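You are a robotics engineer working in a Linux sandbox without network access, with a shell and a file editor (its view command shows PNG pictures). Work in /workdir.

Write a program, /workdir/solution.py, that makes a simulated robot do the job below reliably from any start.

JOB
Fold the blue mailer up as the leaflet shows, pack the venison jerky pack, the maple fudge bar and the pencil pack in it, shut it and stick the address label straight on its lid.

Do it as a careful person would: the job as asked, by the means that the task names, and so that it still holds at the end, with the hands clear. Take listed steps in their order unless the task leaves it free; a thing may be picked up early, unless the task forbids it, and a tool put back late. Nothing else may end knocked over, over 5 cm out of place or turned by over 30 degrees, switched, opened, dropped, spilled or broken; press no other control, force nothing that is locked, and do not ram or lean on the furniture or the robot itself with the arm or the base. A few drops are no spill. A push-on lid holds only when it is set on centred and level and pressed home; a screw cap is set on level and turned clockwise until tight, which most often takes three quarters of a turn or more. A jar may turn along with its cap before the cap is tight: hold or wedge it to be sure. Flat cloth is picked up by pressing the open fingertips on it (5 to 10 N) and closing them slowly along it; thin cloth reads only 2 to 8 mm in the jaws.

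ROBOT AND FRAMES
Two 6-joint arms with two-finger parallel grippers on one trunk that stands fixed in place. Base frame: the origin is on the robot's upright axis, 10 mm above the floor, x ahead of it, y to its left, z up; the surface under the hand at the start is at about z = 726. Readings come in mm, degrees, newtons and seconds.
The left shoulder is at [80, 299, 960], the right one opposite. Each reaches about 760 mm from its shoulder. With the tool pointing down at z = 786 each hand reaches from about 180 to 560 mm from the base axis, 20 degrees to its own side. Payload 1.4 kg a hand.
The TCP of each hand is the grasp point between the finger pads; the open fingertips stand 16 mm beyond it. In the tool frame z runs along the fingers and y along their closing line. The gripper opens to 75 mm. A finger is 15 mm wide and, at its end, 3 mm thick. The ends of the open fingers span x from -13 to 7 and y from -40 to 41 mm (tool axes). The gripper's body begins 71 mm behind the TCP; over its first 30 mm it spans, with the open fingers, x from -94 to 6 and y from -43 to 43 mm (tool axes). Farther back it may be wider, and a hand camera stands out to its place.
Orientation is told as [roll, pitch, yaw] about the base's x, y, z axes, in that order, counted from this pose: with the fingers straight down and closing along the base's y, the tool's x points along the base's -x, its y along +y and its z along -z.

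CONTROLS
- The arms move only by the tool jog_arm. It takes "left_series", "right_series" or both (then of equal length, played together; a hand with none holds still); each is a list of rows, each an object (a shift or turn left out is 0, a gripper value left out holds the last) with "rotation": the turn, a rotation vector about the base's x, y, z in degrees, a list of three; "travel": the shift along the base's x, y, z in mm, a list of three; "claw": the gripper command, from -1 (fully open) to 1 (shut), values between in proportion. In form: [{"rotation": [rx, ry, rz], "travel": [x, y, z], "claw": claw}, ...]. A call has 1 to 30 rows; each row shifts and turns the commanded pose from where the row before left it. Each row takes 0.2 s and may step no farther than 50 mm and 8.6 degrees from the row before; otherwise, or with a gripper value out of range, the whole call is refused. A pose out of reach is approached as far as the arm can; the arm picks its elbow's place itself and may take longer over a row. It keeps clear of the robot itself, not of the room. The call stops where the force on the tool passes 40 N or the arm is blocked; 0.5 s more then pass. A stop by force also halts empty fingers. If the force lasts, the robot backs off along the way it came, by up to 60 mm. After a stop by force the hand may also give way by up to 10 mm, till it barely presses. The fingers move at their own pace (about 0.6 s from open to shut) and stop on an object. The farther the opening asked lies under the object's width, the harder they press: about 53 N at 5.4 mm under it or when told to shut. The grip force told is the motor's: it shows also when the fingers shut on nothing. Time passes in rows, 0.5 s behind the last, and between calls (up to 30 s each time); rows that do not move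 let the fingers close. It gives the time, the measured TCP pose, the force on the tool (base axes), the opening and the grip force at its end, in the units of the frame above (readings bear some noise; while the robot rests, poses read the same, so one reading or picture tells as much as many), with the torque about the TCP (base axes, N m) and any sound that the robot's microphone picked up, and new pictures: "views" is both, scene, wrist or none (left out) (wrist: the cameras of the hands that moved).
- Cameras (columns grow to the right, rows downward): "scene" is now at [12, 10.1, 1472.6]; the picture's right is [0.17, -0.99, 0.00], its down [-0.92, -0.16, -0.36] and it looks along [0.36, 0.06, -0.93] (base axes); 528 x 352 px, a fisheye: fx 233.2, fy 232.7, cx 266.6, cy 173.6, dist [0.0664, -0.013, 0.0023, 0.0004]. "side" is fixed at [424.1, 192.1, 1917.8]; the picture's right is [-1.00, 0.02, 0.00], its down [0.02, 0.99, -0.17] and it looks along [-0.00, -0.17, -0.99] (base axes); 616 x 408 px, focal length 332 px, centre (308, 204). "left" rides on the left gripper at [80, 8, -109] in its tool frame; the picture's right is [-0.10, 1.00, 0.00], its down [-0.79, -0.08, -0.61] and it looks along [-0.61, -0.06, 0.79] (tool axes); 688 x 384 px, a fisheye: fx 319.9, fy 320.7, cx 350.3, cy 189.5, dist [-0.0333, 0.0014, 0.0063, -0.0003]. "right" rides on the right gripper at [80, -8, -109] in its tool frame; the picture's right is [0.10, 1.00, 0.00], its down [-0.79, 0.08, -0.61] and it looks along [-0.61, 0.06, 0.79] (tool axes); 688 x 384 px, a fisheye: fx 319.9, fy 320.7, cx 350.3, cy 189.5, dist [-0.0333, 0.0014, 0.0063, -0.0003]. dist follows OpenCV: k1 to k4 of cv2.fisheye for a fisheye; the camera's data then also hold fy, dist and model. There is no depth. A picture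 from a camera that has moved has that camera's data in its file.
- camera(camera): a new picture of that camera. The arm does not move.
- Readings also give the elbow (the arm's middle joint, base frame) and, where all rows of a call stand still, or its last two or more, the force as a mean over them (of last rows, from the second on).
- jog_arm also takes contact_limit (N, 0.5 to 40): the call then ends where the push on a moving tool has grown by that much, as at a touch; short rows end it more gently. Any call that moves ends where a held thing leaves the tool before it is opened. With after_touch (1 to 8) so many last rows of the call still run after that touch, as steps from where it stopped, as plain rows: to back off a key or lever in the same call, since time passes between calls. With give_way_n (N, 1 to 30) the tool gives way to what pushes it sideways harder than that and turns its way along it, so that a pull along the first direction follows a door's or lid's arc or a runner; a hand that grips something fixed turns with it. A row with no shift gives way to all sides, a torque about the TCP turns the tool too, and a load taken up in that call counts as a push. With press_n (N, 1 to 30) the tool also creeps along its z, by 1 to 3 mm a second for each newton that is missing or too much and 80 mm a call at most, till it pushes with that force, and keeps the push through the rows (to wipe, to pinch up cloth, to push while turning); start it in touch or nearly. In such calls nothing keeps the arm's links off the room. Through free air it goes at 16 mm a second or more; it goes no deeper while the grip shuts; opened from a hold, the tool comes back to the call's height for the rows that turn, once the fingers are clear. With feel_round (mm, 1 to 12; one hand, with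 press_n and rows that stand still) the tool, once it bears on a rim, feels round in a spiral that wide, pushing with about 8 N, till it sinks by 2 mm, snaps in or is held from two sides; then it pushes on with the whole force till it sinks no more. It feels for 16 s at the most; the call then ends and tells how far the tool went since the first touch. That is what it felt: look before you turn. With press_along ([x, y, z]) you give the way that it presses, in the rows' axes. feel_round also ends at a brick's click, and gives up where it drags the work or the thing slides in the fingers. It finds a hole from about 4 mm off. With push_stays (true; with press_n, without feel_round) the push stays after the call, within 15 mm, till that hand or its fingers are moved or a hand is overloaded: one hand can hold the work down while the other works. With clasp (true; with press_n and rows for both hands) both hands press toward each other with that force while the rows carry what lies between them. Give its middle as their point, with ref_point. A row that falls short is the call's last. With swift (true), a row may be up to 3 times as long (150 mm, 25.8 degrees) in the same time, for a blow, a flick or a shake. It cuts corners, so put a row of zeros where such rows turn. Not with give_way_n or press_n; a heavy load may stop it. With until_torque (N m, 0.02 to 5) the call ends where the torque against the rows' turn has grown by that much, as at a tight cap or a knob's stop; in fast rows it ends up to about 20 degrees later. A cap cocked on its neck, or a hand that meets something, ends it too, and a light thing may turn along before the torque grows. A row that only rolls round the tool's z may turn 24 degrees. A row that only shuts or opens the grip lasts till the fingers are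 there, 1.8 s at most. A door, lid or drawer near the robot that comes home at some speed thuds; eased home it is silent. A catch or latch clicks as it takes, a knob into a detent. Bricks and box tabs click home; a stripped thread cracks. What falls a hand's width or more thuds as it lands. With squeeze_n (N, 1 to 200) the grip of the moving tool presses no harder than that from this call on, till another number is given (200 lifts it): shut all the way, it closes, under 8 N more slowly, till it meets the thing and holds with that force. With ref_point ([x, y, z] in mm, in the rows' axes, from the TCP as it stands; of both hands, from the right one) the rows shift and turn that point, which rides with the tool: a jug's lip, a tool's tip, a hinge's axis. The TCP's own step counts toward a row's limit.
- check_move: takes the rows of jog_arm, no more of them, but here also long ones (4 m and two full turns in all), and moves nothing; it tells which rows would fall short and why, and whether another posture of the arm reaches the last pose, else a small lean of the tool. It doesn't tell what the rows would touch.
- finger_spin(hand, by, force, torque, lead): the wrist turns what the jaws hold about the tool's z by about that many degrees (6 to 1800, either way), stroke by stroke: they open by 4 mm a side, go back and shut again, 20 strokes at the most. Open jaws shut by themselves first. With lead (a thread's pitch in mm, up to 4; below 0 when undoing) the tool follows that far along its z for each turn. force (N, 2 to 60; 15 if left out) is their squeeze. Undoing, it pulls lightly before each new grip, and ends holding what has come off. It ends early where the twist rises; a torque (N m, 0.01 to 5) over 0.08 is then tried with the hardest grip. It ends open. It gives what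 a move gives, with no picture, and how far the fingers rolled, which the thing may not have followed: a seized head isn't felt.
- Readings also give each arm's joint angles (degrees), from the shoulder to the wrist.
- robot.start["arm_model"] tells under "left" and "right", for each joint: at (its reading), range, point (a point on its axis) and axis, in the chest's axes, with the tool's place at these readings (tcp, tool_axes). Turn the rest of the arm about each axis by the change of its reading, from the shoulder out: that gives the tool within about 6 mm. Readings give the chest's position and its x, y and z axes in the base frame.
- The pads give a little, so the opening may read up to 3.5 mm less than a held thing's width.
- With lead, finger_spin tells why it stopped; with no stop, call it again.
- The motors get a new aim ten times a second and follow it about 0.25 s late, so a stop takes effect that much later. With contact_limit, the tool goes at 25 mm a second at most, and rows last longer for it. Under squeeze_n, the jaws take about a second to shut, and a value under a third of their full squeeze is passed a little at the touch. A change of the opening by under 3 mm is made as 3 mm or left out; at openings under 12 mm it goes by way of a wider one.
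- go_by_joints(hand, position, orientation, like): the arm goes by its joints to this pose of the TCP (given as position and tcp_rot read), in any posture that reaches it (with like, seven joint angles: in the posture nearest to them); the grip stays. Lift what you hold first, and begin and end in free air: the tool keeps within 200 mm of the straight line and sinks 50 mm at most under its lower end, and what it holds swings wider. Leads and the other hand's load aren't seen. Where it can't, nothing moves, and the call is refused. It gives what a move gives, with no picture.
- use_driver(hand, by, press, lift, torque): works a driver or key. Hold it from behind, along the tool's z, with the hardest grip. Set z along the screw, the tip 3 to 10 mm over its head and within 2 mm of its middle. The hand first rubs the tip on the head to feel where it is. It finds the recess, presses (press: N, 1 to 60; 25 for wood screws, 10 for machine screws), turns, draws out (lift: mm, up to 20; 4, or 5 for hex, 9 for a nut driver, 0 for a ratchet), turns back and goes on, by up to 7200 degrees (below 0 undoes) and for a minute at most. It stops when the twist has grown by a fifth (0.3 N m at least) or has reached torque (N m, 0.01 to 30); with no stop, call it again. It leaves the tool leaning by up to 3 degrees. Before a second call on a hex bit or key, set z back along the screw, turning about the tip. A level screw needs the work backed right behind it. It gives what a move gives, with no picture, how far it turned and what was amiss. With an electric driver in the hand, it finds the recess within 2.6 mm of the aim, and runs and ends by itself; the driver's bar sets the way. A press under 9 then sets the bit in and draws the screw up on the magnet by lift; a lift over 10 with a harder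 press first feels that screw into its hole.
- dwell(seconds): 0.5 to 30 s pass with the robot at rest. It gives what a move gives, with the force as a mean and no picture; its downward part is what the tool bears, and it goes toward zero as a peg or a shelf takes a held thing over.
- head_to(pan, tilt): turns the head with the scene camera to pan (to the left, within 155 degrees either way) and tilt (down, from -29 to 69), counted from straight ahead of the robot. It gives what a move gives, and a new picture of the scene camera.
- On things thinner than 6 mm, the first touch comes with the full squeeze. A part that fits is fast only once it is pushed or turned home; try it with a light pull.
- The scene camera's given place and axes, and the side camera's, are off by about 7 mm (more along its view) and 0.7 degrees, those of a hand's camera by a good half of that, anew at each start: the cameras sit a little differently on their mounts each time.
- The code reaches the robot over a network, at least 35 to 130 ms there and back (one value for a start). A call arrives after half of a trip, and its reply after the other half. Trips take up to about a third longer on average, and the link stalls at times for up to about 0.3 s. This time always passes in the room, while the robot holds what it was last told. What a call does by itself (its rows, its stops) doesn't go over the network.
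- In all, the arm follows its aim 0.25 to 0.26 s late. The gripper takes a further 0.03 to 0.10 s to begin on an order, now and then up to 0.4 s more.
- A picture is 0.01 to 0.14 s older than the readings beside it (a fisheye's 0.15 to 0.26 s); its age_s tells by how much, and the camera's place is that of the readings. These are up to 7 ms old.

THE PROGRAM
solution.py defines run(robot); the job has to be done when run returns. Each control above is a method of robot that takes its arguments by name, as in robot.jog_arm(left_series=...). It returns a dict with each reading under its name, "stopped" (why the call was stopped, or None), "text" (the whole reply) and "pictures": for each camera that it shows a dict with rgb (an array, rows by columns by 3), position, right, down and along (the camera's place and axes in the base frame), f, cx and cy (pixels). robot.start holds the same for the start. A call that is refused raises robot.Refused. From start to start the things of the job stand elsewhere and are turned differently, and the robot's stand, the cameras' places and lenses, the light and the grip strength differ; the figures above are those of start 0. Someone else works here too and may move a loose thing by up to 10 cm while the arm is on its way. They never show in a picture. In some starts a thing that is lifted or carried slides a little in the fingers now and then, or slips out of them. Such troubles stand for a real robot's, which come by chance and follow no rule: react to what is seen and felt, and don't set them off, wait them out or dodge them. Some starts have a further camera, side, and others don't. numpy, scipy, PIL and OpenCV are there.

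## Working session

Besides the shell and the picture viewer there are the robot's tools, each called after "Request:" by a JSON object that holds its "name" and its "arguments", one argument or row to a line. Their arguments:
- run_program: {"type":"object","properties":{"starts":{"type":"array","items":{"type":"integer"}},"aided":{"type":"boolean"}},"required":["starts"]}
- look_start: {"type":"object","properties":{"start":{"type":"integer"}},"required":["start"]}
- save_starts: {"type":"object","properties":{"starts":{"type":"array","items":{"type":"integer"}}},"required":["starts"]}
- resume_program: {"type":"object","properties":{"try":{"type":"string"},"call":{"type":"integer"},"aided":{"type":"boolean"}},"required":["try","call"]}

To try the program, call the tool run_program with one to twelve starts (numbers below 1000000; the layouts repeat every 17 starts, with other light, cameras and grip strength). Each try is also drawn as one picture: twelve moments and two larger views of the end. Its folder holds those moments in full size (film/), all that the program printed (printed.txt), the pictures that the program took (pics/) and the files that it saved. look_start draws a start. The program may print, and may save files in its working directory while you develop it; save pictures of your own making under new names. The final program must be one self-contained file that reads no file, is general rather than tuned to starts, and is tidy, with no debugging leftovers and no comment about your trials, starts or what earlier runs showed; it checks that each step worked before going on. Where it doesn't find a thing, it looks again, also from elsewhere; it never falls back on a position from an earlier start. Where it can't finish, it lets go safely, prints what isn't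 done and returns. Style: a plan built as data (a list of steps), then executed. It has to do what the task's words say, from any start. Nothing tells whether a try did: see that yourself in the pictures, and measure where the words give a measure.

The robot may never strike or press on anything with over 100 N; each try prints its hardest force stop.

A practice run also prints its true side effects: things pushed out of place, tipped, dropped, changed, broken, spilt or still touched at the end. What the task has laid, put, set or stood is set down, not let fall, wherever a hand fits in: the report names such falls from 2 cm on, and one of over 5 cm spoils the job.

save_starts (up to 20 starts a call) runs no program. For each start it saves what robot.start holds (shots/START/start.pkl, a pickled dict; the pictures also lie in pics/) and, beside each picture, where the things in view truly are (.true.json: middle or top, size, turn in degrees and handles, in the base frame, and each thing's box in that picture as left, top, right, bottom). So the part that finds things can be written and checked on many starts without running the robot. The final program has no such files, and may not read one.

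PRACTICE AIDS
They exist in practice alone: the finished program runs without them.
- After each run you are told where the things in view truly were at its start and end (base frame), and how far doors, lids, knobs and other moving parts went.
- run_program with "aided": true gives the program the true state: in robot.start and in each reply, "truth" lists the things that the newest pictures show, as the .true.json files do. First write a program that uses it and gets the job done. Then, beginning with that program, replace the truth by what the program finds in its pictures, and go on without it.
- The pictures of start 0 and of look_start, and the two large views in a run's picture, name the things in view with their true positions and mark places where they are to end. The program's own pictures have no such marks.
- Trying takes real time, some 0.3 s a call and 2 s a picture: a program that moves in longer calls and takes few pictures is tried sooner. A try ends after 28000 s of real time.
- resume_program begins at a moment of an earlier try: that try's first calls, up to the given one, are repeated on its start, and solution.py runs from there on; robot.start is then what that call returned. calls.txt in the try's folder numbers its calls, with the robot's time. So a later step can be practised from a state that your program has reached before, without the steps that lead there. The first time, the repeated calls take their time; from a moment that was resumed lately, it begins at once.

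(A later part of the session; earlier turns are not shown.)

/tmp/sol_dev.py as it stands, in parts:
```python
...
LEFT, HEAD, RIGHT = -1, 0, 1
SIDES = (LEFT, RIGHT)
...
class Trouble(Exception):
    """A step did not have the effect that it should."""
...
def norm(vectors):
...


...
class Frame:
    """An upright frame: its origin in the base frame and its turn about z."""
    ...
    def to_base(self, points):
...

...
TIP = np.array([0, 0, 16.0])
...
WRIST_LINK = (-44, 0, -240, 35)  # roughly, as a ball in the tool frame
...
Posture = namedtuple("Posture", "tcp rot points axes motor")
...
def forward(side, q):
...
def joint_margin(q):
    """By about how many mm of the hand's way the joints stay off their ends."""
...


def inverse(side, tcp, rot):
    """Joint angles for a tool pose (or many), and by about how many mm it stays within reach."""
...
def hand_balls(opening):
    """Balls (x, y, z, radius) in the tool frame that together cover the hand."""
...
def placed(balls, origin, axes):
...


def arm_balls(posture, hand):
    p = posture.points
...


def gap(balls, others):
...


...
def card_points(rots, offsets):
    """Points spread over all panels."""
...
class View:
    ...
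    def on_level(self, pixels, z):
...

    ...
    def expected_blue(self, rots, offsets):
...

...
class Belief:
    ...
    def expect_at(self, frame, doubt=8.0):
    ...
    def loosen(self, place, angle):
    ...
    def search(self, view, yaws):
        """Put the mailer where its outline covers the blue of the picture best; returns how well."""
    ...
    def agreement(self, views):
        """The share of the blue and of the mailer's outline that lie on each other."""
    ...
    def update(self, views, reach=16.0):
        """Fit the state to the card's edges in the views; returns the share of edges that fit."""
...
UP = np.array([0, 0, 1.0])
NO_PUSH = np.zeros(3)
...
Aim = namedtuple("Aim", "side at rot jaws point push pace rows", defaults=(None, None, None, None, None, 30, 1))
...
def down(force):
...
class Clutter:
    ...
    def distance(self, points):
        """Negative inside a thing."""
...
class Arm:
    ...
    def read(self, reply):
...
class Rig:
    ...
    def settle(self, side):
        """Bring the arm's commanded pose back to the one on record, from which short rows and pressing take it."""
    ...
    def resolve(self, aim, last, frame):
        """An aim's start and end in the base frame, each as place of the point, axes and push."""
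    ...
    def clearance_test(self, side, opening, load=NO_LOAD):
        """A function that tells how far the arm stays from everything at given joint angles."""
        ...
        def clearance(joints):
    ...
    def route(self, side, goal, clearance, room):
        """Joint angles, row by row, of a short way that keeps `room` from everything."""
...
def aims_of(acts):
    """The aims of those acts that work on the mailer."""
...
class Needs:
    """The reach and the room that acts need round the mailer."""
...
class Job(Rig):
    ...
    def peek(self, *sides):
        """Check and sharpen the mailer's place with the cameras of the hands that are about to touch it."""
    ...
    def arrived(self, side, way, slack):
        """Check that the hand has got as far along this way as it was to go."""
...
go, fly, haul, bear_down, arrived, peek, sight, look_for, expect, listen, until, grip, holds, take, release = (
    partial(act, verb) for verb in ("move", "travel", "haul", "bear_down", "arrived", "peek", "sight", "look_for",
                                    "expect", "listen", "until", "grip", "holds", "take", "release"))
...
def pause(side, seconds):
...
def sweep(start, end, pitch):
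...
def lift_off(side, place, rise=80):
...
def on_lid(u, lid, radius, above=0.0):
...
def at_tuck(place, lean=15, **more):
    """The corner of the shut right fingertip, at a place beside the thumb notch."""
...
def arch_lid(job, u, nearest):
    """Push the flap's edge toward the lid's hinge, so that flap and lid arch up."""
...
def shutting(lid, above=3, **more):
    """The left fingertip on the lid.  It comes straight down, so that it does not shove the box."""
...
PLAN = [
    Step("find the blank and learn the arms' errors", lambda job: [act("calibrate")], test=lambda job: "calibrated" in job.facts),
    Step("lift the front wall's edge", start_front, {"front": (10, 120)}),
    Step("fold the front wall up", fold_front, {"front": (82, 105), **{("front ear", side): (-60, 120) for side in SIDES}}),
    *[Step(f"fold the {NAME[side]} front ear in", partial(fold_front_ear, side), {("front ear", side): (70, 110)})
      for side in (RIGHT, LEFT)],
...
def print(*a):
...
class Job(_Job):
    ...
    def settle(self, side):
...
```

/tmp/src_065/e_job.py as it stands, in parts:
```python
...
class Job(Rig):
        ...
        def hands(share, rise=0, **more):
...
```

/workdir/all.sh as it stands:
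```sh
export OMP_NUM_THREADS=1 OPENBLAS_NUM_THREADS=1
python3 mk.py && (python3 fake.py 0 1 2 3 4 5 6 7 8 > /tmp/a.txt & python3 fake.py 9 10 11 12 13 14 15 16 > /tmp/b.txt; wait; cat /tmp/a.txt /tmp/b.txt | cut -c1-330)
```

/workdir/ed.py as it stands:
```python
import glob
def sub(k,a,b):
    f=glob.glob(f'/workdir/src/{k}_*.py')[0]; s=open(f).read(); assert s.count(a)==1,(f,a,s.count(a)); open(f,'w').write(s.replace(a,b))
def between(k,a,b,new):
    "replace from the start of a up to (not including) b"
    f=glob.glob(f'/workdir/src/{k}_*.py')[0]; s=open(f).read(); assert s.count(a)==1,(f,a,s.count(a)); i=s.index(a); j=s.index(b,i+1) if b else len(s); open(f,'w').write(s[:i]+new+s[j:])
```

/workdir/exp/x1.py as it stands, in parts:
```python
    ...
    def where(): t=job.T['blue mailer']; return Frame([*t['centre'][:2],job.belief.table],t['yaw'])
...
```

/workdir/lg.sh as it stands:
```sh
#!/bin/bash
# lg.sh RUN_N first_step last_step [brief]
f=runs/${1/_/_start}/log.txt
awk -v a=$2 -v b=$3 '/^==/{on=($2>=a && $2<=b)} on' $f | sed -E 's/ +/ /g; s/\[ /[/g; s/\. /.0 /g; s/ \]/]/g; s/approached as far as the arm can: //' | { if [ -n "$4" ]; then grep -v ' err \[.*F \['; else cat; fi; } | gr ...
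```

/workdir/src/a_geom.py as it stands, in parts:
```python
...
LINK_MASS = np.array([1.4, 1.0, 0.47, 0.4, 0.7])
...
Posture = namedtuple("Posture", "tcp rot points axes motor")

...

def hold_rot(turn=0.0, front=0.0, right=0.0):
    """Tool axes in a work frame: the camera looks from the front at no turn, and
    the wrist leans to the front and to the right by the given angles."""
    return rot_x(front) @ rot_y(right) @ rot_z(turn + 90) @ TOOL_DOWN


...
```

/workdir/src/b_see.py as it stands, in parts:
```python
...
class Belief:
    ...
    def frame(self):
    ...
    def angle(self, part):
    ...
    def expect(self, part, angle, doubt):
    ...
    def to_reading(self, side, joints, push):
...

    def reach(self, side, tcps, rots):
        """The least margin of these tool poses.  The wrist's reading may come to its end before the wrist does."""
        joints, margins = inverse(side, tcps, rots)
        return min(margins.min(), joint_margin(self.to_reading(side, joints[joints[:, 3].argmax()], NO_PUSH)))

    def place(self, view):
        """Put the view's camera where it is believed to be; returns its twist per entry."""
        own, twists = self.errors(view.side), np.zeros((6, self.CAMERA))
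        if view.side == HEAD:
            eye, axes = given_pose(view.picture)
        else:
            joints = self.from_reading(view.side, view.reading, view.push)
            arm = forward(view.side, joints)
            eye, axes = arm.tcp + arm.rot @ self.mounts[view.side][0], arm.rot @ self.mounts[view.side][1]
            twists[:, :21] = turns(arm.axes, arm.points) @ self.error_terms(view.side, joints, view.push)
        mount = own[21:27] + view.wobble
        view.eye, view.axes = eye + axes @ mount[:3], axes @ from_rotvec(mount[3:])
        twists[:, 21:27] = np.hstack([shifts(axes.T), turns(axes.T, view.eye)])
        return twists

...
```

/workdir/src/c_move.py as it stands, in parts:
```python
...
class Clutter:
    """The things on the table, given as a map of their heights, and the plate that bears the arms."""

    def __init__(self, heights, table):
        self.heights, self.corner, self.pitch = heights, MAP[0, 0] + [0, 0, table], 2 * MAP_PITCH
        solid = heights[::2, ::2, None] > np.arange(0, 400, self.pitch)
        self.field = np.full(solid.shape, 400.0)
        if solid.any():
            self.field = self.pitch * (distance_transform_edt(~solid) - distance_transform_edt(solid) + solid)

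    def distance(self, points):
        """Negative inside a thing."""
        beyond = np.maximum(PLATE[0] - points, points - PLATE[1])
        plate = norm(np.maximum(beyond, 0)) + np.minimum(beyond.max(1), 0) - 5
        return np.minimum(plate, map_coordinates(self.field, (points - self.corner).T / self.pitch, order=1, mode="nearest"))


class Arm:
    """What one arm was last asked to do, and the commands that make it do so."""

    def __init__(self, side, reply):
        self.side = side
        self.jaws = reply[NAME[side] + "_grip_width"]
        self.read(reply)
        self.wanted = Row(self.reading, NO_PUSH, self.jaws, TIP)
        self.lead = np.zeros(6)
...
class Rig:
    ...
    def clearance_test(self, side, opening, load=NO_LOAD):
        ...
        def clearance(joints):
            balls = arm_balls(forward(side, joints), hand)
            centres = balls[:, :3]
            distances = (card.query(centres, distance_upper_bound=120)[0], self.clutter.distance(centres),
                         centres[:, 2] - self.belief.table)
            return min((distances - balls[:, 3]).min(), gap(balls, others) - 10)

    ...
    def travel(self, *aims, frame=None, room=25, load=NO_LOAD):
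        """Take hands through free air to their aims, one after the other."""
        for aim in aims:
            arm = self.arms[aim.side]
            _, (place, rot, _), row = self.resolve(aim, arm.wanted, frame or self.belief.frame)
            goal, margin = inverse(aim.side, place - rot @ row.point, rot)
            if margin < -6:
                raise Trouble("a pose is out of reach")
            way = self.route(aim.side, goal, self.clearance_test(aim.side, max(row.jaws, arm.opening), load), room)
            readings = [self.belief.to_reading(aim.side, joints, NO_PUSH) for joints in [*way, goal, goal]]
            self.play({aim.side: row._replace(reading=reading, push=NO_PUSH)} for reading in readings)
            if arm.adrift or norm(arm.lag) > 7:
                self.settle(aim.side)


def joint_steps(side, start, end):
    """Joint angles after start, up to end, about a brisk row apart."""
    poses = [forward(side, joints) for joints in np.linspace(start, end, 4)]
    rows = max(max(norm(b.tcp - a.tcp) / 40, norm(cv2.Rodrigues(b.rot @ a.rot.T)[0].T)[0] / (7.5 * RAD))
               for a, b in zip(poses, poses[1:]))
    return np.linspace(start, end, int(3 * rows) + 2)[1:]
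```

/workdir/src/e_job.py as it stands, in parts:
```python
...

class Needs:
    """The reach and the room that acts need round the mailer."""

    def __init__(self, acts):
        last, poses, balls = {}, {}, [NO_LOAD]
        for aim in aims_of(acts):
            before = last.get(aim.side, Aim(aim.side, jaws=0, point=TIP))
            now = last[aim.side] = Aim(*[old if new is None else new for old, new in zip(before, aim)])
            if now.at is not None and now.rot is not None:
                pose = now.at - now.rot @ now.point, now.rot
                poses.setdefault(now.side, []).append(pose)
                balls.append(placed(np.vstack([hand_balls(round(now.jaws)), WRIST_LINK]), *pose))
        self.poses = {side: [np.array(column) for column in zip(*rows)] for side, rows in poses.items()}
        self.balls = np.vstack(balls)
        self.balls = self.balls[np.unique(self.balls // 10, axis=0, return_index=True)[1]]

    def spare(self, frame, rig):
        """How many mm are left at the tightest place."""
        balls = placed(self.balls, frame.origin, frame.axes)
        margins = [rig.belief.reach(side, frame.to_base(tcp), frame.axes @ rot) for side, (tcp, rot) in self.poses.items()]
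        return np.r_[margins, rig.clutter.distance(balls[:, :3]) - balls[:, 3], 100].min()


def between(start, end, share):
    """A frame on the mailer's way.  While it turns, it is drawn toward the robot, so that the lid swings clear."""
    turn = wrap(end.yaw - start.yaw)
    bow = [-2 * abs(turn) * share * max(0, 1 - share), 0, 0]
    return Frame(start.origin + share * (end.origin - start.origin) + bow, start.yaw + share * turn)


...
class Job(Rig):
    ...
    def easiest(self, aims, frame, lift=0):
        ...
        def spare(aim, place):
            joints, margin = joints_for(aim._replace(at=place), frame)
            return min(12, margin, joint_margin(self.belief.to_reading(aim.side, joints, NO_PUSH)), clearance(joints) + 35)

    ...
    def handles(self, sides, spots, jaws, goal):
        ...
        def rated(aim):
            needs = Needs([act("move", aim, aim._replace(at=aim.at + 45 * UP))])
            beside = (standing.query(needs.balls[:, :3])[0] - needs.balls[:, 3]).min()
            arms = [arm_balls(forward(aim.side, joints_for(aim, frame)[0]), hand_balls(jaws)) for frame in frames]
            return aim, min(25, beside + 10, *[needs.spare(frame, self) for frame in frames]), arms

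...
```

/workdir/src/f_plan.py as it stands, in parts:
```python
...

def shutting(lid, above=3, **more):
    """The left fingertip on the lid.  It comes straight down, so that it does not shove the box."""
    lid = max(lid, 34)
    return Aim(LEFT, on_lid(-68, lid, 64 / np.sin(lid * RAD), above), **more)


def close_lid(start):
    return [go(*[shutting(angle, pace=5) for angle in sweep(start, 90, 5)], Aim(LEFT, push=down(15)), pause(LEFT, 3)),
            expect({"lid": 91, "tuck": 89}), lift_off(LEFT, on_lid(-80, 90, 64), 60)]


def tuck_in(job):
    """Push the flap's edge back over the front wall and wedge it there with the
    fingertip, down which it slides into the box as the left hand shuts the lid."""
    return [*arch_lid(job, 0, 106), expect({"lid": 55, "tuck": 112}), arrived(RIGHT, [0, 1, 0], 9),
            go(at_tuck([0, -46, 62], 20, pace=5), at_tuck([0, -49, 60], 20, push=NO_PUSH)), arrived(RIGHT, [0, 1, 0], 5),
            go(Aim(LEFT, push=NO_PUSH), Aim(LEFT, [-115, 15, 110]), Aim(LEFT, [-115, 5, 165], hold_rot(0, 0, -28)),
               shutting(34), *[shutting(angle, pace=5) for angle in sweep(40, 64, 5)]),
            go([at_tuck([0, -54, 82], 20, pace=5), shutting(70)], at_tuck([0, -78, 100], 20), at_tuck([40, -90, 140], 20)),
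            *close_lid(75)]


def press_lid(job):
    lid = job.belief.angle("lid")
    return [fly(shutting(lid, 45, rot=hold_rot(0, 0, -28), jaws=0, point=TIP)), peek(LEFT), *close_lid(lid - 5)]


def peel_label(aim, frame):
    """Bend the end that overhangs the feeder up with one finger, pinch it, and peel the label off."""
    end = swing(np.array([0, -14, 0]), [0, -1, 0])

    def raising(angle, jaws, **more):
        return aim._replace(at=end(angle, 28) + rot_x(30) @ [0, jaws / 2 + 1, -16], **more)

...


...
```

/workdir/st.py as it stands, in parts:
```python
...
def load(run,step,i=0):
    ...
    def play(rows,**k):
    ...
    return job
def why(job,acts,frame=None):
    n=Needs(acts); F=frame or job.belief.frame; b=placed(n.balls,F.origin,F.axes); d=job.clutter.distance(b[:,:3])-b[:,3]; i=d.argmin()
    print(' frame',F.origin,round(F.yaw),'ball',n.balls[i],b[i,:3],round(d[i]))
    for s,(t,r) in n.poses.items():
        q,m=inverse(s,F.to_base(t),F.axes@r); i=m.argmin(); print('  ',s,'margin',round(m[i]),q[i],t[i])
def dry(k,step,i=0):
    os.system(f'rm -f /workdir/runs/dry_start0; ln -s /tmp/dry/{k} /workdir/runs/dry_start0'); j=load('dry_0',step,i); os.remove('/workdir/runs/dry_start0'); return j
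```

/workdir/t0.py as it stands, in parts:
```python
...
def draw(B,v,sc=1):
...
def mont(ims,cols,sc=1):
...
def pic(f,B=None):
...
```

```bash
cd /workdir && cp /tmp/sol_dev.py solution.py; ./lg.sh 078_25 9 9 b | grep -A12 heard | cut -c1-150; ./lg.sh 078_19 1 1 | tail -n +7 | head -9; ./lg.sh 078_19 19 19 | head -24
```

```text
 256 liw=96 lwt=85 heard click, click
 257 blue[375, -144, 742] y-104 t0 liw=87 lwt=93
 259 blue[376, -144, 742] y-103 t0 rbe=85
 260 bw=91 fw=88
 265 inspect 0.91 [373.2 -143.5 738.4 -103.2] err [-2.8 0.5 -2.6 -0.2] lfe 82/90 lbe 82/90 low 124/90 lwt 1/93 liw 1/87 fit 0.87
== 9 fold the back wall and the left wall call 265 t513
 spare 25 lying 31
 267 peek [373.4 -143.2 738.4 -103.3] err [-2.6 0.8 -2.6 -0.3] lfe 82/90 lbe 82/90 low 124/90 lwt 1/93 liw 1/87 fit 0.69
 268 blue[376, -144, 744] y-103 t2
 269 blue[377, -144, 743] y-103 t1 rbe=90
 271 blue[380, -143, 742] y-104 t1
 272 blue[381, -144, 742] y-104 t1
 277 blue[380, -144, 742] y-105 t0
 71 blue[380, -123, 734] y-89 t0
 71 t123 l [-129.7 69.1 1.0] err [-3.8 1.3 -7.0] F [3.9 3.0 8.1] g 0.0
 71 t123 r [29.9 -141.0 2.5] err [16.3 17.9 -5.5] F [0.3 -0.0 14.2] g 0.0
 72 blue[379, -123, 734] y-89 t0
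 72 t124 l [-126.5 69.0 41.8] err [-0.6 1.2 -11.2] F [0.8 -0.7 -3.2] g 0.0
 72 t124 r [16.8 -159.3 41.6] err [3.2 -0.3 -11.4] F [1.9 2.7 -0.6] g 0.0
 80 inspect 0.96 [378.1 -123.0 731.0 -89.6] err [-0.9 -0.0 -2.0 -0.6] fit 0.98
 spare 31 lying 21
 82 peek [378.1 -122.1 731.0 -89.4] err [-0.9 0.9 -2.0 -0.4] fit 0.81
== 19 tuck the flap in call 447 t868
 spare 48 lying 100
 451 peek [423.6 -48.3 731.0 -96.0] err [-0.4 -0.3 -2.0 0.0] fit 0.99
 452 t877 l [-94.7 16.5 74.0] err [0.3 1.5 -2.0] F [-0.1 1.2 2.7] g 0.0
 453 t878 l [-94.3 18.4 74.8] err [0.7 3.4 -1.2] F [-1.3 1.3 19.3] g 0.0
 454 t879 l [-93.9 17.6 74.1] err [1.1 2.6 -1.9] F [-2.2 1.2 24.8] g 0.0
 455 blue[424, -48, 734] y-95 t0 tf=112 l=46
 456 veni[433, -48, 744] y84 t0
 456 t888 r [28.6 -47.5 83.2] err [-1.4 -1.0 2.2] F [1.2 -5.4 0.4] g 0.0
 457 t889 r [28.2 -48.3 62.9] err [-1.8 0.7 2.9] F [-1.2 0.9 4.6] g 0.0
 458 l=53
 458 t895 l [-61.8 14.6 111.5] err [6.2 18.3 3.1] F [0.2 5.0 5.9] g 0.0
 459 penc[421, -38, 776] y-81 t0 mapl[422, -37, 760] y-81 t0 veni[424, -41, 744] y99 t0 blue[414, -44, 734] y-81 t0 l=49 tf=60
 459 t897 l [-63.5 4.5 103.1] err [4.5 8.4 2.5] F [-0.2 0.3 2.5] g 0.0
 459 t897 r [69.5 -90.2 140.7] err [-0.5 -0.2 0.7] F [-2.8 1.8 0.4] g 0.0
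 460 penc[421, -37, 776] y-81 t0 l=86 tf=54
 460 t902 l [-63.1 -4.7 77.2] err [4.9 0.3 -0.3] F [0.3 1.3 12.3] g 0.0
 461 l=69
 461 t904 l [-79.5 -4.2 133.9] err [0.5 0.8 -0.6] F [0.3 -2.6 -2.3] g 0.0
 467 inspect 0.96 [414.1 -44.4 731.0 -80.8] err [0.1 -0.4 -2.0 0.2] fit 0.96
== 19 tuck the flap in call 467 t911
 spare 36 lying 90
 471 peek [413.7 -44.3 731.0 -81.0] err [-0.3 -0.3 -2.0 -0.0] fit 0.99
 472 t924 l [-95.1 16.0 74.5] err [-0.1 1.0 -1.5] F [-0.5 0.1 3.1] g 0.0
```

```bash
cd /workdir && cat > v_.py <<'E'
from st import *
import collections
o=pickle.load(open('runs/079_start3/out.pkl','rb')); D=[]
print(collections.Counter((re.search(r'row (\d): (.{22})',w).groups() if w else None) for *_,w in o))
for s,jaws,x,y,z,R,w in o:
    if w and not ('body' in w and 'row 1' not in w): continue
    q,m=inverse(s,np.array([x,y,z])-R@TIP,R); D.append((s,jaws,forward(s,q),bool(w)))
pickle.dump([(s,j,tuple(p),h) for s,j,p,h in D],open('/tmp/pl.pkl','wb'))
rows=collections.defaultdict(list); PL=np.array([[-200,-420,840],[165,420,895]])
for s,jaws,p,hit in D:
    H=hand_balls(jaws); b=arm_balls(p,H); c=b[:,:3]
    be=np.maximum(PL[0]-c,c-PL[1]); d=norm(np.maximum(be,0))+np.minimum(be.max(1),0)-b[:,3]; i=d.argmin()
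    k=str(np.int32(H[i][[0,2]]).tolist()) if i<len(H) else 'link%d'%(i-len(H))
    if i<len(H) and H[i][2]>-70: k='finger'
    rows[hit,k,'out' if abs(c[i,1])>390 else 'hi' if c[i,2]>890 else 'lo' if c[i,2]<850 else 'mid'].append(round(d[i]))
for k in sorted(rows): v=sorted(rows[k]); print(*k,len(v),v if len(v)<5 else np.int32(np.percentile(v,[0,25,50,75,100])).tolist())
E
python3 v_.py; cat tp.py | cut -c1-250 | head -20
```

```text
Counter({('2', 'the arm would meet the'): 319, None: 39, ('2', 'joint 6 at its end (1 '): 2})
False [-12, -90] out 1 [61]
False [-76, -90] out 1 [20]
False [82, -125] hi 2 [-9, 2]
False [82, -125] out 20 [-20, -1, 26, 43, 77]
False finger out 9 [-19, 17, 36, 46, 64]
False link0 hi 4 [71, 76, 79, 86]
False link0 out 1 [62]
False link17 out 1 [35]
True [-12, -90] hi 9 [-21, -14, -12, -5, -2]
True [-12, -90] lo 5 [-7, -7, -5, -1, 1]
True [-12, -90] mid 14 [-28, -23, -17, -8, 1]
True [-12, -90] out 15 [-28, -10, -5, -2, 11]
True [-44, -135] hi 3 [-41, -31, -17]
True [-44, -175] hi 1 [-45]
True [-44, -90] hi 2 [-16, -12]
True [-44, -90] mid 1 [-12]
True [-76, -90] hi 1 [-6]
True [-76, -90] lo 3 [-8, -6, -4]
True [-76, -90] mid 11 [-20, -13, -6, -4, 2]
True [-76, -90] out 4 [-12, 3, 7, 12]
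True [20, -125] out 1 [-13]
True [45, -125] out 2 [-6, 11]
True [82, -125] hi 28 [-28, -21, -15, -9, 5]
True [82, -125] lo 23 [-19, -13, -11, -5, 19]
True [82, -125] mid 48 [-38, -31, -17, -10, -3]
True [82, -125] out 10 [-27, -17, -11, -4, 13]
True finger hi 11 [-17, -13, -11, -6, 46]
True finger lo 17 [-5, -2, 0, 2, 30]
True finger mid 65 [-26, -18, -13, -6, 18]
True finger out 24 [-21, -13, 0, 7, 17]
True link13 hi 1 [-17]
True link13 out 1 [-20]
True link15 hi 1 [-30]
True link16 out 1 [-16]
True link18 hi 14 [-47, -34, -30, -19, -3]
True link18 out 3 [-21, -15, -14]
"""tp.py run-globs : find_pack / find_label on all stored pictures vs truth"""
from t0 import *
from multiprocessing import Pool
TB=np.float32([[215,-640],[800,-640],[800,640],[215,640]])
def one(f):
    B,v=pic(f); out=[]
    if int(f.split('/')[-1][1:-6])<58 and v.side: return out
    for p in PACKS:
        t=v.T.get(p.name)
        if not t or t['centre'][2]>B.table+22 or norm(np.subtract(t['centre'],B.frame.origin))<100: continue
        F=Frame(t['centre'],t['yaw']); vis=v.shows(F.to_base(lattice(-np.array(p.size)/2,np.array(p.size)/2,20))).mean()
        g=find_pack(v,p,B.table+4,TB); e=g and norm(g.origin[:2]-F.origin[:2])
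        out.append((f[14:-4],p.name[:3],v.side==0,round(vis,2),e and round(e,1),g and round(wrap(g.yaw-F.yaw,180),1)))
    return out
if __name__=='__main__':
    R=sum(Pool(2).map(one,[f for g in sys.argv[1:] for f in sorted(glob.glob('/workdir/runs/%s/p*.pkl'%g))]),[])
    for head in (True,False):
        for n in ('ven','map','pen'):
            r=[x for x in R if x[1]==n and x[2]==head]; vis=[x for x in r if x[3]>.95]; e=[x[4] for x in r if x[4] is not None and x[4]<25]
            print('head' if head else 'hand',n,'visible',len(vis),'missed',sum(x[4] is None for x in vis),[x[0] for x in vis if x[4] is None][::7][:3],'found',len(e),'err50/95',np.percentile(e,[50,95]),'false',len(b:=[x[0] for x in r if x[4] is not N
```

```bash
cd /workdir && cat > v_.py <<'E'
from st import *
D=[(s,j,Posture(*p),h) for s,j,p,h in pickle.load(open('/tmp/pl.pkl','rb'))]
T=np.array([p.tcp for _,_,p,_ in D]); R=np.array([p.rot for _,_,p,_ in D]); J=np.array([j for _,j,_,_ in D]); S=np.array([s for s,*_ in D]); Hit=np.array([h for *_,h in D])
def dist(x):
    lo=np.array([-200,-x[3],x[1]]); hi=np.array([x[0],x[3],x[2]]); B=x[4:].reshape(-1,5); out=[]
    for a,b,c,r,k in B:
        for y in (-1,1):
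            p=T+np.einsum('nij,nj->ni',R,np.c_[np.full(len(J),a),y*(b+k/100*J),np.full(len(J),c)]); be=np.maximum(lo-p,p-hi); out.append(norm(np.maximum(be,0))+np.minimum(be.max(1),0)-r)
    return np.array(out)
def res(x,x0):
    d=dist(x).min(0); return np.r_[np.where(Hit,d,np.minimum(d,0)),(x-x0)*0.04]
rng=np.random.default_rng(1); best=None
x0=np.r_[165,840,895,420, 80,0,-120,15,0, 0,10,-50,12,50, -70,10,-70,15,50, -12,25,-90,20,0,-76,25,-90,20,0, -44,0,-135,30,0, 0,2,5,8,50, 40,0,-100,15,0]
for t in range(14):
    r=least_squares(res,x0+rng.normal(0,8,len(x0))*(t>0),args=(x0,),loss='soft_l1',f_scale=2,max_nfev=120)
    if best is None or r.cost<best.cost: best=r
x=best.x; d=dist(x); print(x[:4],np.percentile(d.min(0)[Hit],[0,5,25,50,75,95,100])); print(np.int32(np.c_[x[4:].reshape(-1,5),np.bincount(d.argmin(0)[Hit]//2,minlength=8)]))
e=d.min(0)
for lo in range(-100,560,60): m=Hit&(-S*T[:,1]>lo)&(-S*T[:,1]<lo+60); print(lo,m.sum() and np.int32(np.percentile(e[m],[10,50,90])),end=' ')
E
python3 v_.py
```

```text
[152.4 794.7 860.3 426.4] [-10.   -4.   -1.4  -0.2   1.7   7.9  49.1]
[[  94    0 -121   15    0   68]
 [  -5    4  -49   26   57  105]
 [ -80   22  -63   17   44   26]
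 [   2   38  -70   10   10   37]
 [ -70   20  -76   33    0   16]
 [ -27  -13 -171   24   -6    4]
 [   3    0    0   14   52   53]
 [  72    2 -118   13   11   10]]
-100 [-1 -1  1] -40 [-3  0  2] 20 [-3  0  2] 80 [-3  0  1] 140 [-3  0  4] 200 [-2  0  6] 260 [ 0  0 14] 320 [-2  0  3] 380 [-3  0  6] 440 [-1  0  6] 500 [0 0 0] 
```

```bash
cd /workdir && cat > v_.py <<'E'
from st import *
import collections
D=[(s,j,Posture(*p),h) for s,j,p,h in pickle.load(open('/tmp/pl.pkl','rb'))]
B=np.array([arm_balls(p,hand_balls(j)) for s,j,p,h in D]); Hit=np.array([h for *_,h in D]); H=hand_balls(0); B=np.delete(B,range(len(H),len(H)+8),1)
def dist(x):
    c=B[...,:3].copy(); c[...,1]=abs(c[...,1]); out=[]
    for lo,hi in (([-200,-x[3],x[1]],[x[0],x[3],x[2]]),([-200,300-x[5],800],[x[4],300+x[5],x[6]])):
        be=np.maximum(lo-c,c-hi); out.append(norm(np.maximum(be,0))+np.minimum(be.max(-1),0)-B[...,3])
    return np.array(out)
def res(x): d=dist(x).min((0,2)); return np.where(Hit,d,np.minimum(d,0))
r=least_squares(res,[160,795,865,426,130,50,930],loss='soft_l1',f_scale=4); x=r.x; print(x,np.percentile(res(x)[Hit],[0,5,25,50,75,95,100]))
d=dist(x); rows=collections.defaultdict(list)
for n in np.where(Hit)[0]:
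    k,i=np.unravel_index(d[:,n].argmin(),d[:,n].shape); name='link' if i>=len(H) else 'finger' if H[i][2]>-70 else str(np.int32(H[i][[0,2]]).tolist()); rows[k,name,D[n][1]>0].append(d[k,n,i])
    if d[k,n,i]>14: print('far',D[n][1],np.int32(D[n][2].tcp),name,np.int32(B[n,i]),round(d[k,n,i]),np.int32(inverse(D[n][0],*D[n][2][:2])[0]))
for k in sorted(rows): v=rows[k]; print(*k,len(v),np.int32(np.percentile(v,[0,25,50,75,100])).tolist())
E
python3 v_.py | sed -E 's/ +/ /g'
```

```text
[159.2 794.8 859.9 431.1 20.5 -39.9 963.9] [-20.2 -12.3 -3.6 0.5 2.5 8.1 53.1]
far 0 [221 261 802] [82, -125] [116 306 898 24] 15 [ 13 -14 160 17 86 -9]
far 0 [198 171 816] finger [181 178 875 12] 14 [ 36 -13 156 18 84 4]
far 0 [211 282 814] finger [189 269 871 12] 20 [ 18 -19 160 24 97 -13]
far 40 [190 279 785] finger [189 301 788 8] 23 [ 6 8 148 30 91 12]
far 40 [219 258 846] finger [221 238 866 9] 53 [ 2 -3 141 43 78 1]
far 0 [ 208 -191 855] finger [ 205 -190 871 9] 39 [ 27 -19 150 34 85 22]
far 40 [ 206 -243 817] finger [ 196 -220 864 11] 26 [ 18 0 146 35 85 -7]
far 75 [ 211 -280 858] finger [ 202 -243 843 7] 36 [ 13 -2 137 51 95 1]
0 [-12, -90] False 14 [-9, -2, 0, 1, 8]
0 [-12, -90] True 17 [-10, -5, -1, 0, 3]
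0 [-44, -135] False 1 [-11, -11, -11, -11, -11]
0 [-44, -135] True 2 [-15, -15, -14, -14, -13]
0 [-44, -175] True 2 [-19, -18, -17, -16, -15]
0 [-76, -90] False 8 [-7, -3, 0, 2, 6]
0 [-76, -90] True 13 [-11, -4, -2, 0, 8]
0 [20, -125] False 1 [-2, -2, -2, -2, -2]
0 [20, -125] True 1 [-8, -8, -8, -8, -8]
0 [45, -125] False 1 [-7, -7, -7, -7, -7]
0 [45, -125] True 1 [-10, -10, -10, -10, -10]
0 [82, -125] False 26 [-13, -9, -5, -2, 14]
0 [82, -125] True 53 [-15, -8, -4, -1, 10]
0 finger False 54 [-6, 0, 0, 2, 38]
0 finger True 123 [-4, 0, 2, 4, 53]
0 link True 2 [-20, -17, -15, -12, -10]
```

```bash
cd /workdir && grep -n "PLATE" src/*.py | cut -c1-170; cat > /tmp/e1.py <<'E'
from ed import *
sub('a','''PLATE = np.array([[-200, -420, 840], [158, 420, 880]])  # corners of the plate that bears the arms
''','''PLATE = np.array([[-200, -431, 795], [159, 431, 860]])  # corners of the plate that bears the arms
PEDESTAL = np.array([[0, 255, 860], [118, 345, 990]])  # of the left arm
''')
sub('a','''def hold_rot(''','''def body_gaps(balls):
    """How far each ball stays from the robot's body."""
    centres = np.c_[balls[:, 0], abs(balls[:, 1]), balls[:, 2]]
    beyond = np.array([np.maximum(low - centres, centres - high) for low, high in (PLATE, PEDESTAL)])
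    return (norm(np.maximum(beyond, 0)) + np.minimum(beyond.max(-1), 0)).min(0) - balls[:, 3]


def hold_rot(''')
sub('c','''given as a map of their heights, and the plate that bears the arms."""''','''given as a map of their heights."""''')
between('c','        beyond = np.maximum(PLATE[0]','class Arm:','''        return map_coordinates(self.field, (points - self.corner).T / self.pitch, order=1, mode="nearest")


''')
between('b','    def reach(self','    def place(self','''    def leeway(self, side, joints, hand):
        """The mm that a posture leaves to the joints' ends and to the robot's body, in truth and as the robot reads it."""
        reading = self.to_reading(side, joints, np.zeros(3))
        balls = np.vstack([placed(hand, *forward(side, angles)[:2]) for angles in (joints, reading)])
        return joint_margin(reading), body_gaps(balls).min() - 3

''')
sub('c','''            return min((distances - balls[:, 3]).min(), gap(balls, others) - 10)''',
'''            return min((distances - balls[:, 3]).min(), gap(balls, others) - 10, self.belief.leeway(side, joints, hand)[1])''')
between('c','''        """Take hands through free air''','''            way = self.route(''','''        """Take hands through free air to their aims, one after the other.  One that is in the other's way goes first."""
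        trips = []
        for aim in aims:
            _, (place, rot, _), row = self.resolve(aim, self.arms[aim.side].wanted, frame or self.belief.frame)
            goal, margin = inverse(aim.side, place - rot @ row.point, rot)
            if margin < -6:
                raise Trouble("a pose is out of reach")
            blocked = gap(arm_balls(forward(aim.side, goal), hand_balls(round(row.jaws))), self.balls(-aim.side))
            trips.append((max(0, 35 - blocked), aim.side, row, goal))
        for _, side, row, goal in sorted(trips, key=lambda trip: trip[0]):
            arm = self.arms[side]
''')
between('c','''            way = self.route(''','def joint_steps','''            way = self.route(side, goal, self.clearance_test(side, max(row.jaws, arm.opening), load), room)
            readings = [self.belief.to_reading(side, joints, NO_PUSH) for joints in [*way, goal, goal]]
            self.play({side: row._replace(reading=reading, push=NO_PUSH)} for reading in readings)
            if arm.adrift or norm(arm.lag) > 7:
                self.settle(side)


''')
sub('c','blocked = gap(','between_arms = gap('); sub('c','35 - blocked','35 - between_arms')
between('e','class Needs:','def between(','''class Needs:
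    """The reach and the room that acts need round the mailer."""

    def __init__(self, acts):
        self.hands = []
        for side in SIDES:
            aims = itertools.accumulate(
                [Aim(side, jaws=0, point=TIP), *[aim for aim in aims_of(acts) if aim.side == side]],
                lambda before, aim: Aim(*[old if new is None else new for old, new in zip(before, aim)]))
            poses = [(np.vstack([hand_balls(round(aim.jaws)), WRIST_LINK]), aim.at - aim.rot @ aim.point, aim.rot)
                     for aim in aims if aim.at is not None and aim.rot is not None]
            if poses:
                balls = np.vstack([placed(*pose) for pose in poses])
                kept = np.unique(balls // 10, axis=0, return_index=True)[1]
                self.hands.append((side, *map(np.array, zip(*poses)), balls[kept], kept // len(poses[0][0])))

    def spare(self, frame, rig):
        """How many mm are left at the tightest place."""
        spares = [100]
        for side, shapes, tcps, rots, balls, owners in self.hands:
            balls = placed(balls, frame.origin, frame.axes)
            joints, margins = inverse(side, frame.to_base(tcps), frame.axes @ rots)
            spares += [margins.min(), (rig.clutter.distance(balls[:, :3]) - balls[:, 3]).min()]
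            for tight in {joint_margin(joints).argmin(), owners[body_gaps(balls).argmin()]}:
                spares += rig.belief.leeway(side, joints[tight], shapes[tight])
        return min(spares)


''')
sub('e','''            return min(12, margin, joint_margin(self.belief.to_reading(aim.side, joints, NO_PUSH)), clearance(joints) + 35)''',
'''            return min(12, margin, *self.belief.leeway(aim.side, joints, hand_balls(round(aim.jaws))), clearance(joints) + 35)''')
sub('e','''            beside = (standing.query(needs.balls[:, :3])[0] - needs.balls[:, 3]).min()
''','''            hand = placed(hand_balls(jaws), aim.at - aim.rot @ TIP, aim.rot)
            beside = (standing.query(hand[:, :3] + [[0 * UP], [45 * UP]])[0] - hand[:, 3]).min()
''')
between('f','def shutting','def peel_label','''def shutting(lid, above=3, **more):
    """The left fingertip on the lid, in line with the right one so that the two do not turn the box."""
    return Aim(LEFT, on_lid(-8, lid, 82, above), hold_rot(0, 0, -33), 0, TIP, **more)


def close_lid(start):
    return [go(*[shutting(angle, pace=5) for angle in sweep(start, 90, 5)], Aim(LEFT, push=down(12)), pause(LEFT, 3)),
            expect({"lid": 91, "tuck": 89}), lift_off(LEFT, shutting(90).at, 60)]


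def tuck_in(job):
    """Push the flap's edge back over the front wall and wedge it there with the
    fingertip, down which it slides into the box as the left hand shuts the lid."""
    return [*arch_lid(job, 0, 106), expect({"lid": 55, "tuck": 112}), arrived(RIGHT, [0, 1, 0], 9),
            go(at_tuck([0, -46, 62], 20, pace=5), at_tuck([0, -49, 60], 20, push=NO_PUSH)), arrived(RIGHT, [0, 1, 0], 5),
            go(Aim(LEFT, push=NO_PUSH), Aim(LEFT, [-115, 20, 110]), shutting(0)._replace(at=[-115, 25, 160]),
               shutting(26), shutting(34), *[shutting(angle, pace=5) for angle in sweep(40, 64, 5)]),
            go([at_tuck([0, -54, 82], 20, pace=5), shutting(70)], at_tuck([0, -78, 100], 20), at_tuck([40, -90, 140], 20)),
            *close_lid(75)]


def press_lid(job):
    lid = job.belief.angle("lid")
    return [fly(shutting(lid, 45)), peek(LEFT), *close_lid(lid - 5)]


''')
s=open('st.py').read(); a=s.index('def why'); b=s.index('def dry')
s=s[:a]+'''def why(job,acts,frame=None):
    F=frame or job.belief.frame; print(' frame',F.origin,round(F.yaw))
    for side, shapes, tcps, rots, balls, owners in Needs(acts).hands:
        b=placed(balls,F.origin,F.axes); q,m=inverse(side,F.to_base(tcps),F.axes@rots); c=job.clutter.distance(b[:,:3])-b[:,3]; g=body_gaps(b); L=np.array([job.belief.leeway(side,*x) for x in zip(q,shapes)])
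        print('  ',side,'margin',round(m.min()),np.int32(q[m.argmin()]),'clutter',round(c.min()),np.int32(balls[c.argmin()]),'body',round(g.min()),np.int32(balls[g.argmin()]),'leeway',L.min(0))
'''+s[b:]; open('st.py','w').write(s)
E
PYTHONPATH=. python3 /tmp/e1.py; sed -n '/def mask_robot/,/^    def [a-l,n-z]/p' src/b_see.py; cat t0.py | cut -c1-250; cat fake2.py 2>/dev/null
```

```text
src/a_geom.py:117:PLATE = np.array([[-200, -420, 840], [158, 420, 880]])  # corners of the plate that bears the arms
src/b_see.py:58:        if self.eye[2] > PLATE[0, 2]:
src/b_see.py:59:            clear &= self.on_level(pixels, PLATE[0, 2] + 35 * (self.side == HEAD))[..., 0] > PLATE[1, 0]
src/c_move.py:41:        beyond = np.maximum(PLATE[0] - points, points - PLATE[1])
    def mask_robot(self, balls):
        """Mark the pixels that show the room and not the robot, and of those the card's."""
        rows, columns = self.contrast.shape
        pixels = np.dstack(np.meshgrid(np.arange(1.5, columns, 4), np.arange(1.5, rows, 4)))
        rays = self.rays(pixels)
        centres = balls[:, :3] - self.eye
        far = norm(centres) > balls[:, 3] + 30
        cones = np.sqrt(1 - (balls[far, 3] / norm(centres[far])) ** 2)
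        clear = (rays @ unit(centres[far]).T < cones).all(-1) & (norm(pixels - self.centre) < columns / 2)
        if self.eye[2] > PLATE[0, 2]:
            clear &= self.on_level(pixels, PLATE[0, 2] + 35 * (self.side == HEAD))[..., 0] > PLATE[1, 0]
        self.clear = np.kron(cv2.erode(np.uint8(clear), np.ones((3, 3))), np.ones((4, 4))) > 0
        _, patches, stats, _ = cv2.connectedComponentsWithStats(np.uint8(self.blueness > 0.19))
        areas = np.r_[0, stats[1:, cv2.CC_STAT_AREA]]
        self.card = (areas > areas.max() / 12)[patches] & self.clear

    def shows(self, points):
import pickle,glob,time,sys
exec(''.join(open(f).read() for f in sorted(glob.glob('/workdir/src/[a-y]_*.py'))))
np.set_printoptions(precision=2,suppress=True,linewidth=200)
def mounts(S):
    out={}
    for s in SIDES:
        p,R=read_pose(S,s); e,A=given_pose(S['pictures'][NAME[s]]); out[s]=((e-p)@R,R.T@A)
    return out
def views(B,d,F={}):
    q={s:inverse(s,*read_pose(d,s))[0] for s in SIDES}; Z=np.zeros(3)
    balls=np.vstack([arm_balls(forward(s,B.from_reading(s,q[s],F.get(s,Z))),d[NAME[s]+'_grip_width']) for s in SIDES])
    V=[View(s,d['pictures'][n],q.get(s),F.get(s,Z)) for s,n in NAME.items() if n in d['pictures']]
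    for v in V: B.place(v); v.mask_robot(balls)
    return V
def load(p): return [pickle.load(open(f,'rb')) for f in sorted(glob.glob(p))]
def draw(B,v,sc=1):
    im=cv2.resize(np.ascontiguousarray(v.picture['rgb'][:,:,::-1]),None,fx=sc,fy=sc,interpolation=cv2.INTER_CUBIC)
    i,P,g,f=v.match_edges(*B.poses(),3)
    for q,x in zip(v.project(P),f): cv2.circle(im,tuple(np.int32(((q+.5)*sc-.5)*16)),16,(0,0,255) if np.isnan(x) else (0,255,0) if abs(x)<1.2 else (0,255,255),-1,cv2.LINE_AA,4)
    return im
def mont(ims,cols,sc=1):
    H=max(i.shape[0] for i in ims);W=max(i.shape[1] for i in ims); M=np.zeros((-(-len(ims)//cols)*H,cols*W,3),np.uint8)
    for k,im in enumerate(ims): M[k//cols*H:k//cols*H+im.shape[0],k%cols*W:k%cols*W+im.shape[1]]=im
    cv2.imwrite('/workdir/v/a.png',cv2.resize(M,None,fx=sc,fy=sc,interpolation=cv2.INTER_AREA))
TN={'front':'front wall','back':'back wall','lid':'lid','tuck':'tuck flap','front ear':'front ear','back ear':'back ear','wing':'lid wing','outer':'outer wall','ridge':'wall top','inner':'inner wall'}
def tname(p): return 'blue mailer '+(TN[p] if isinstance(p,str) else NAME[p[1]]+' '+TN[p[0]])
def bel(st):
    B=Belief(None); B.mounts,B.mean,B.cov=pickle.load(open(f'/workdir/v/b{st}.pkl','rb')); return B
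def pic(f,B=None):
    d=pickle.load(open(f,'rb'))
    if B is None: B=Belief(d['mounts']); B.mean=d['mean'].copy(); B.fix_errors()
    v=View(d['side'],d['picture'],d['reading'],d['push'],d['cast']); B.place(v); v.mask_robot(d['balls']); v.T=d['T']; return B,v
```

```bash
cd /workdir && cat > /tmp/e1.py <<'E'
from ed import *
sub('b','''        if self.eye[2] > PLATE[0, 2]:
            clear &= self.on_level(pixels, PLATE[0, 2] + 35 * (self.side == HEAD))[..., 0] > PLATE[1, 0]''','''        if self.eye[2] > PLATE[1, 2]:
            clear &= self.on_level(pixels, PLATE[1, 2])[..., 0] > PLATE[1, 0] + 10''')
E
PYTHONPATH=. python3 /tmp/e1.py; cat > v_.py <<'E'
from t0 import *
fs=[f for f in sorted(glob.glob('runs/078_start25/p26[0-5]*.pkl'))]; print(fs)
B,v0=pic(fs[0]); V=[v0]+[pic(f,B)[1] for f in fs[1:]]
B.loosen(8,8); print(np.int32(B.mean[84:])); fit=B.update(V,24); print(fit,B.agreement(V),np.int32(B.mean[84:]))
ims=[]
for v in V:
    im=draw(B,v); e=v.expected_blue(*B.poses()); im[e&~v.card]=(0,0,255); im[~e&v.card]=(255,0,255); ims.append(im[:,80:-80] if v.side else im)
mont(ims,3,0.8)
E
python3 v_.py; bash all.sh | grep -v "Not done" | uniq | sed -E 's/ calls.*cpu//; s/ <(9|11) 1[0-9]>//g'
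```

```text
['runs/078_start25/p262_l.pkl', 'runs/078_start25/p263_s.pkl', 'runs/078_start25/p264_r.pkl']
[ 373 -141  738 -102   89   86    0    0   90   90    0   90   90   90   83   82    0    0    0    0]
0.9318518518518518 0.9139875916525663 [ 373 -143  738 -103   87   90    0    0   90   90    0   89   89   90   82   84    0    0    0    0]
0 23  1:(365,11,-89) 16:(417,-6,-90) 21:(417,-6,-76)
1 32  2:(385,-113,-106) 7:(354,-60,-79) 9:(358,-94,-90H) 11:(405,-54,-99) 16:(418,-7,-90)
2 32  1:(376,-116,-98) 7:(357,-58,-79) 9:(359,-120,-90H) 11:(411,-72,-100) 21:(411,-73,-70)
3 28  3:(380,27,-86) 9:(382,26,-104H) 11:(410,3,-100) 21:(424,10,-78)
4 23  1:(357,10,-90) 13:(0,0,PULL) 16:(419,22,-87)
5 23  4:(345,21,-90) 16:(418,-2,-90)
6 32  1:(346,-91,-90) 4:(319,-105,-103) 9:(353,-125,-93H) 16:(416,-10,-90) 21:(429,-2,-76)
7 26  7:(349,-66,-92) 9:(379,-91,-113H) 11:(414,-43,-101) 21:(414,-44,-66)
8 35  1:(385,-113,-104) 7:(335,-81,-91) 9:(350,-122,-95H) 11:(400,-70,-99) 16:(418,-7,-90)
9 21  1:(386,-37,-94) 15:(0,0,PULL) 16:(417,-7,-90)
10 27  1:(393,-30,-93) 9:(393,-30,-109H) 11:(413,-31,-101) 21:(415,-30,-72)
11 17  16:(418,-5,-90)
12 38  1:(367,-138,-135) 2:(297,-120,-57) 2:(296,-120,-57) 2:(297,-120,-57) 2:(297,-120,-57) 2:(297,-120,-57) 2:(296,-120,-57)
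13 29  1:(373,-105,-99) 7:(338,-74,-86) 9:(357,-108,-90H) 16:(416,-11,-90)
14 25  4:(373,-49,-97) 9:(365,-68,-89H) 16:(416,-9,-90)
15 22  1:(387,-35,-93) 15:(0,0,PULL) 16:(418,-6,-90)
16 24  1:(354,6,-89) 9:(360,-34,-90H) 16:(417,-6,-90)
```

View /workdir/v/a.png

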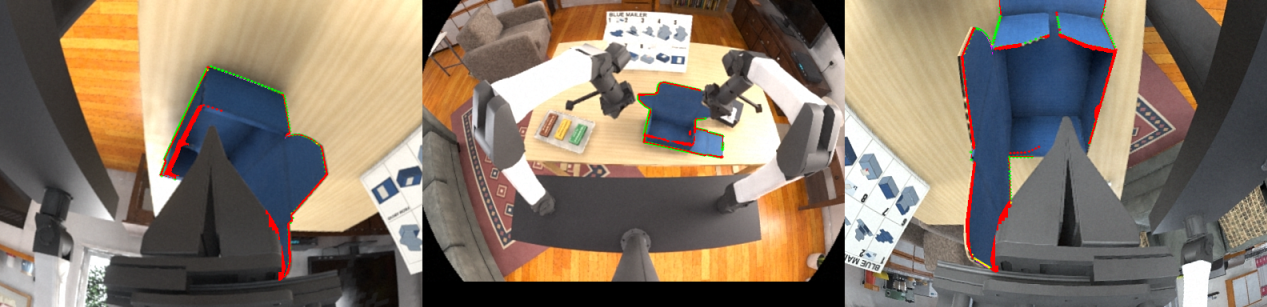

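```bash
cd /workdir && cat > /tmp/e1.py <<'E'
from ed import *
between('e','            fit = belief.update(views, 24)','        self.earlier, self.views = belief','''            fit, agreement = belief.update(views, 24), belief.agreement(views)
            quality = min(fit + 0.1, agreement)
            tried.append((agreement + fit / 2 - 0.02 * widely, quality, belief.mean, belief.cov))
            if quality > 0.92:
                break
        _, quality, belief.mean, belief.cov = max(tried, key=lambda entry: entry[0])
        if quality < 0.7:
            raise Trouble("the mailer does not look as it should")
''')
E
PYTHONPATH=. python3 /tmp/e1.py; grep -E '!!|spare|Error' /tmp/dry/12/log.txt | head -8; cat > v_.py <<'E'
from st import *
j=dry(12,2); z=j.belief.table
for p in [(297,-120,-57),(312,-162,-77),(305,-140,-66),(370,-170,-130),(330,-150,-45)]:
    j.belief.expect_at(Frame([*p[:2],z],p[2])); why(j,PLAN[2].acts(j)); print('  lying %.0f'%j.clutter.distance(card_points(*j.belief.poses())).min())
E
python3 v_.py | sed -E 's/\.[0-9]?//g; s/ +/ /g'
```

```text
   spare 12 lying 8
!! fold the front wall up: a pose is out of reach
!! fold the front wall up: a pose is out of reach
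!! fold the front wall up: a pose is out of reach
!! fold the front wall up: a pose is out of reach
!! fold the front wall up: a pose is out of reach
!! fold the front wall up: a pose is out of reach
!! END t110 clicks 2 ven[-359, 191, 11] y70 t0 map[-434, 221, 11] y68 t0 pen[-508, 252, 11] y66 t0 add[309, 0, 74] y-12 t0 bw=-0 l=-0 rbe=0 lbe=0 rlw=0 liw=0 row=-0 llw=0 lwt=0 low=-0
 frame [ 297 -120 726] -57
 -1 margin 73 [ 48 28 110 19 86 81] clutter 133 [-103 121 97 20] body 34 [-90 -37 133 24] leeway [72 30]
 1 margin 4 [ 6 0 148 35 64 -116] clutter 54 [ 205 -119 102 24] body 10 [ 31 -158 105 12] leeway [4 6]
 lying 9
 frame [ 312 -162 726] -77
 -1 margin 97 [48 42 85 30 83 61] clutter 176 [-103 114 96 20] body 63 [-90 -46 127 24] leeway [112 60]
 1 margin 22 [ 1 5 163 6 64 -98] clutter 27 [ 205 -107 102 24] body -9 [ 45 -155 132 20] leeway [ 22 -11]
 lying 3
 frame [ 305 -140 726] -66
 -1 margin 91 [47 35 98 24 83 72] clutter 149 [-103 120 98 20] body 51 [-90 -37 133 24] leeway [90 47]
 1 margin 17 [ 3 -5 153 33 63 -109] clutter 36 [ 205 -119 102 24] body 1 [ 31 -158 105 12] leeway [17 -1]
 lying -3
 frame [ 370 -170 726] -130
 -1 margin -37 [45 80 13 69 69 5] clutter 98 [-109 41 185 50] body 193 [-90 -68 108 24] leeway [-13 170]
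 1 margin 26 [ 41 10 161 -18 94 -7] clutter 66 [203 34 113 24] body -37 [ 205 -119 102 24] leeway [ 26 -39]
 lying 1
 frame [ 330 -150 726] -45
 -1 margin 46 [ 50 32 102 22 93 95] clutter 155 [-103 119 99 20] body 55 [-90 -39 138 24] leeway [45 51]
 1 margin -43 [ -3 15 130 47 67 -139] clutter 33 [ 205 -119 102 24] body 69 [ 31 -158 105 12] leeway [-42 65]
 lying 11
```

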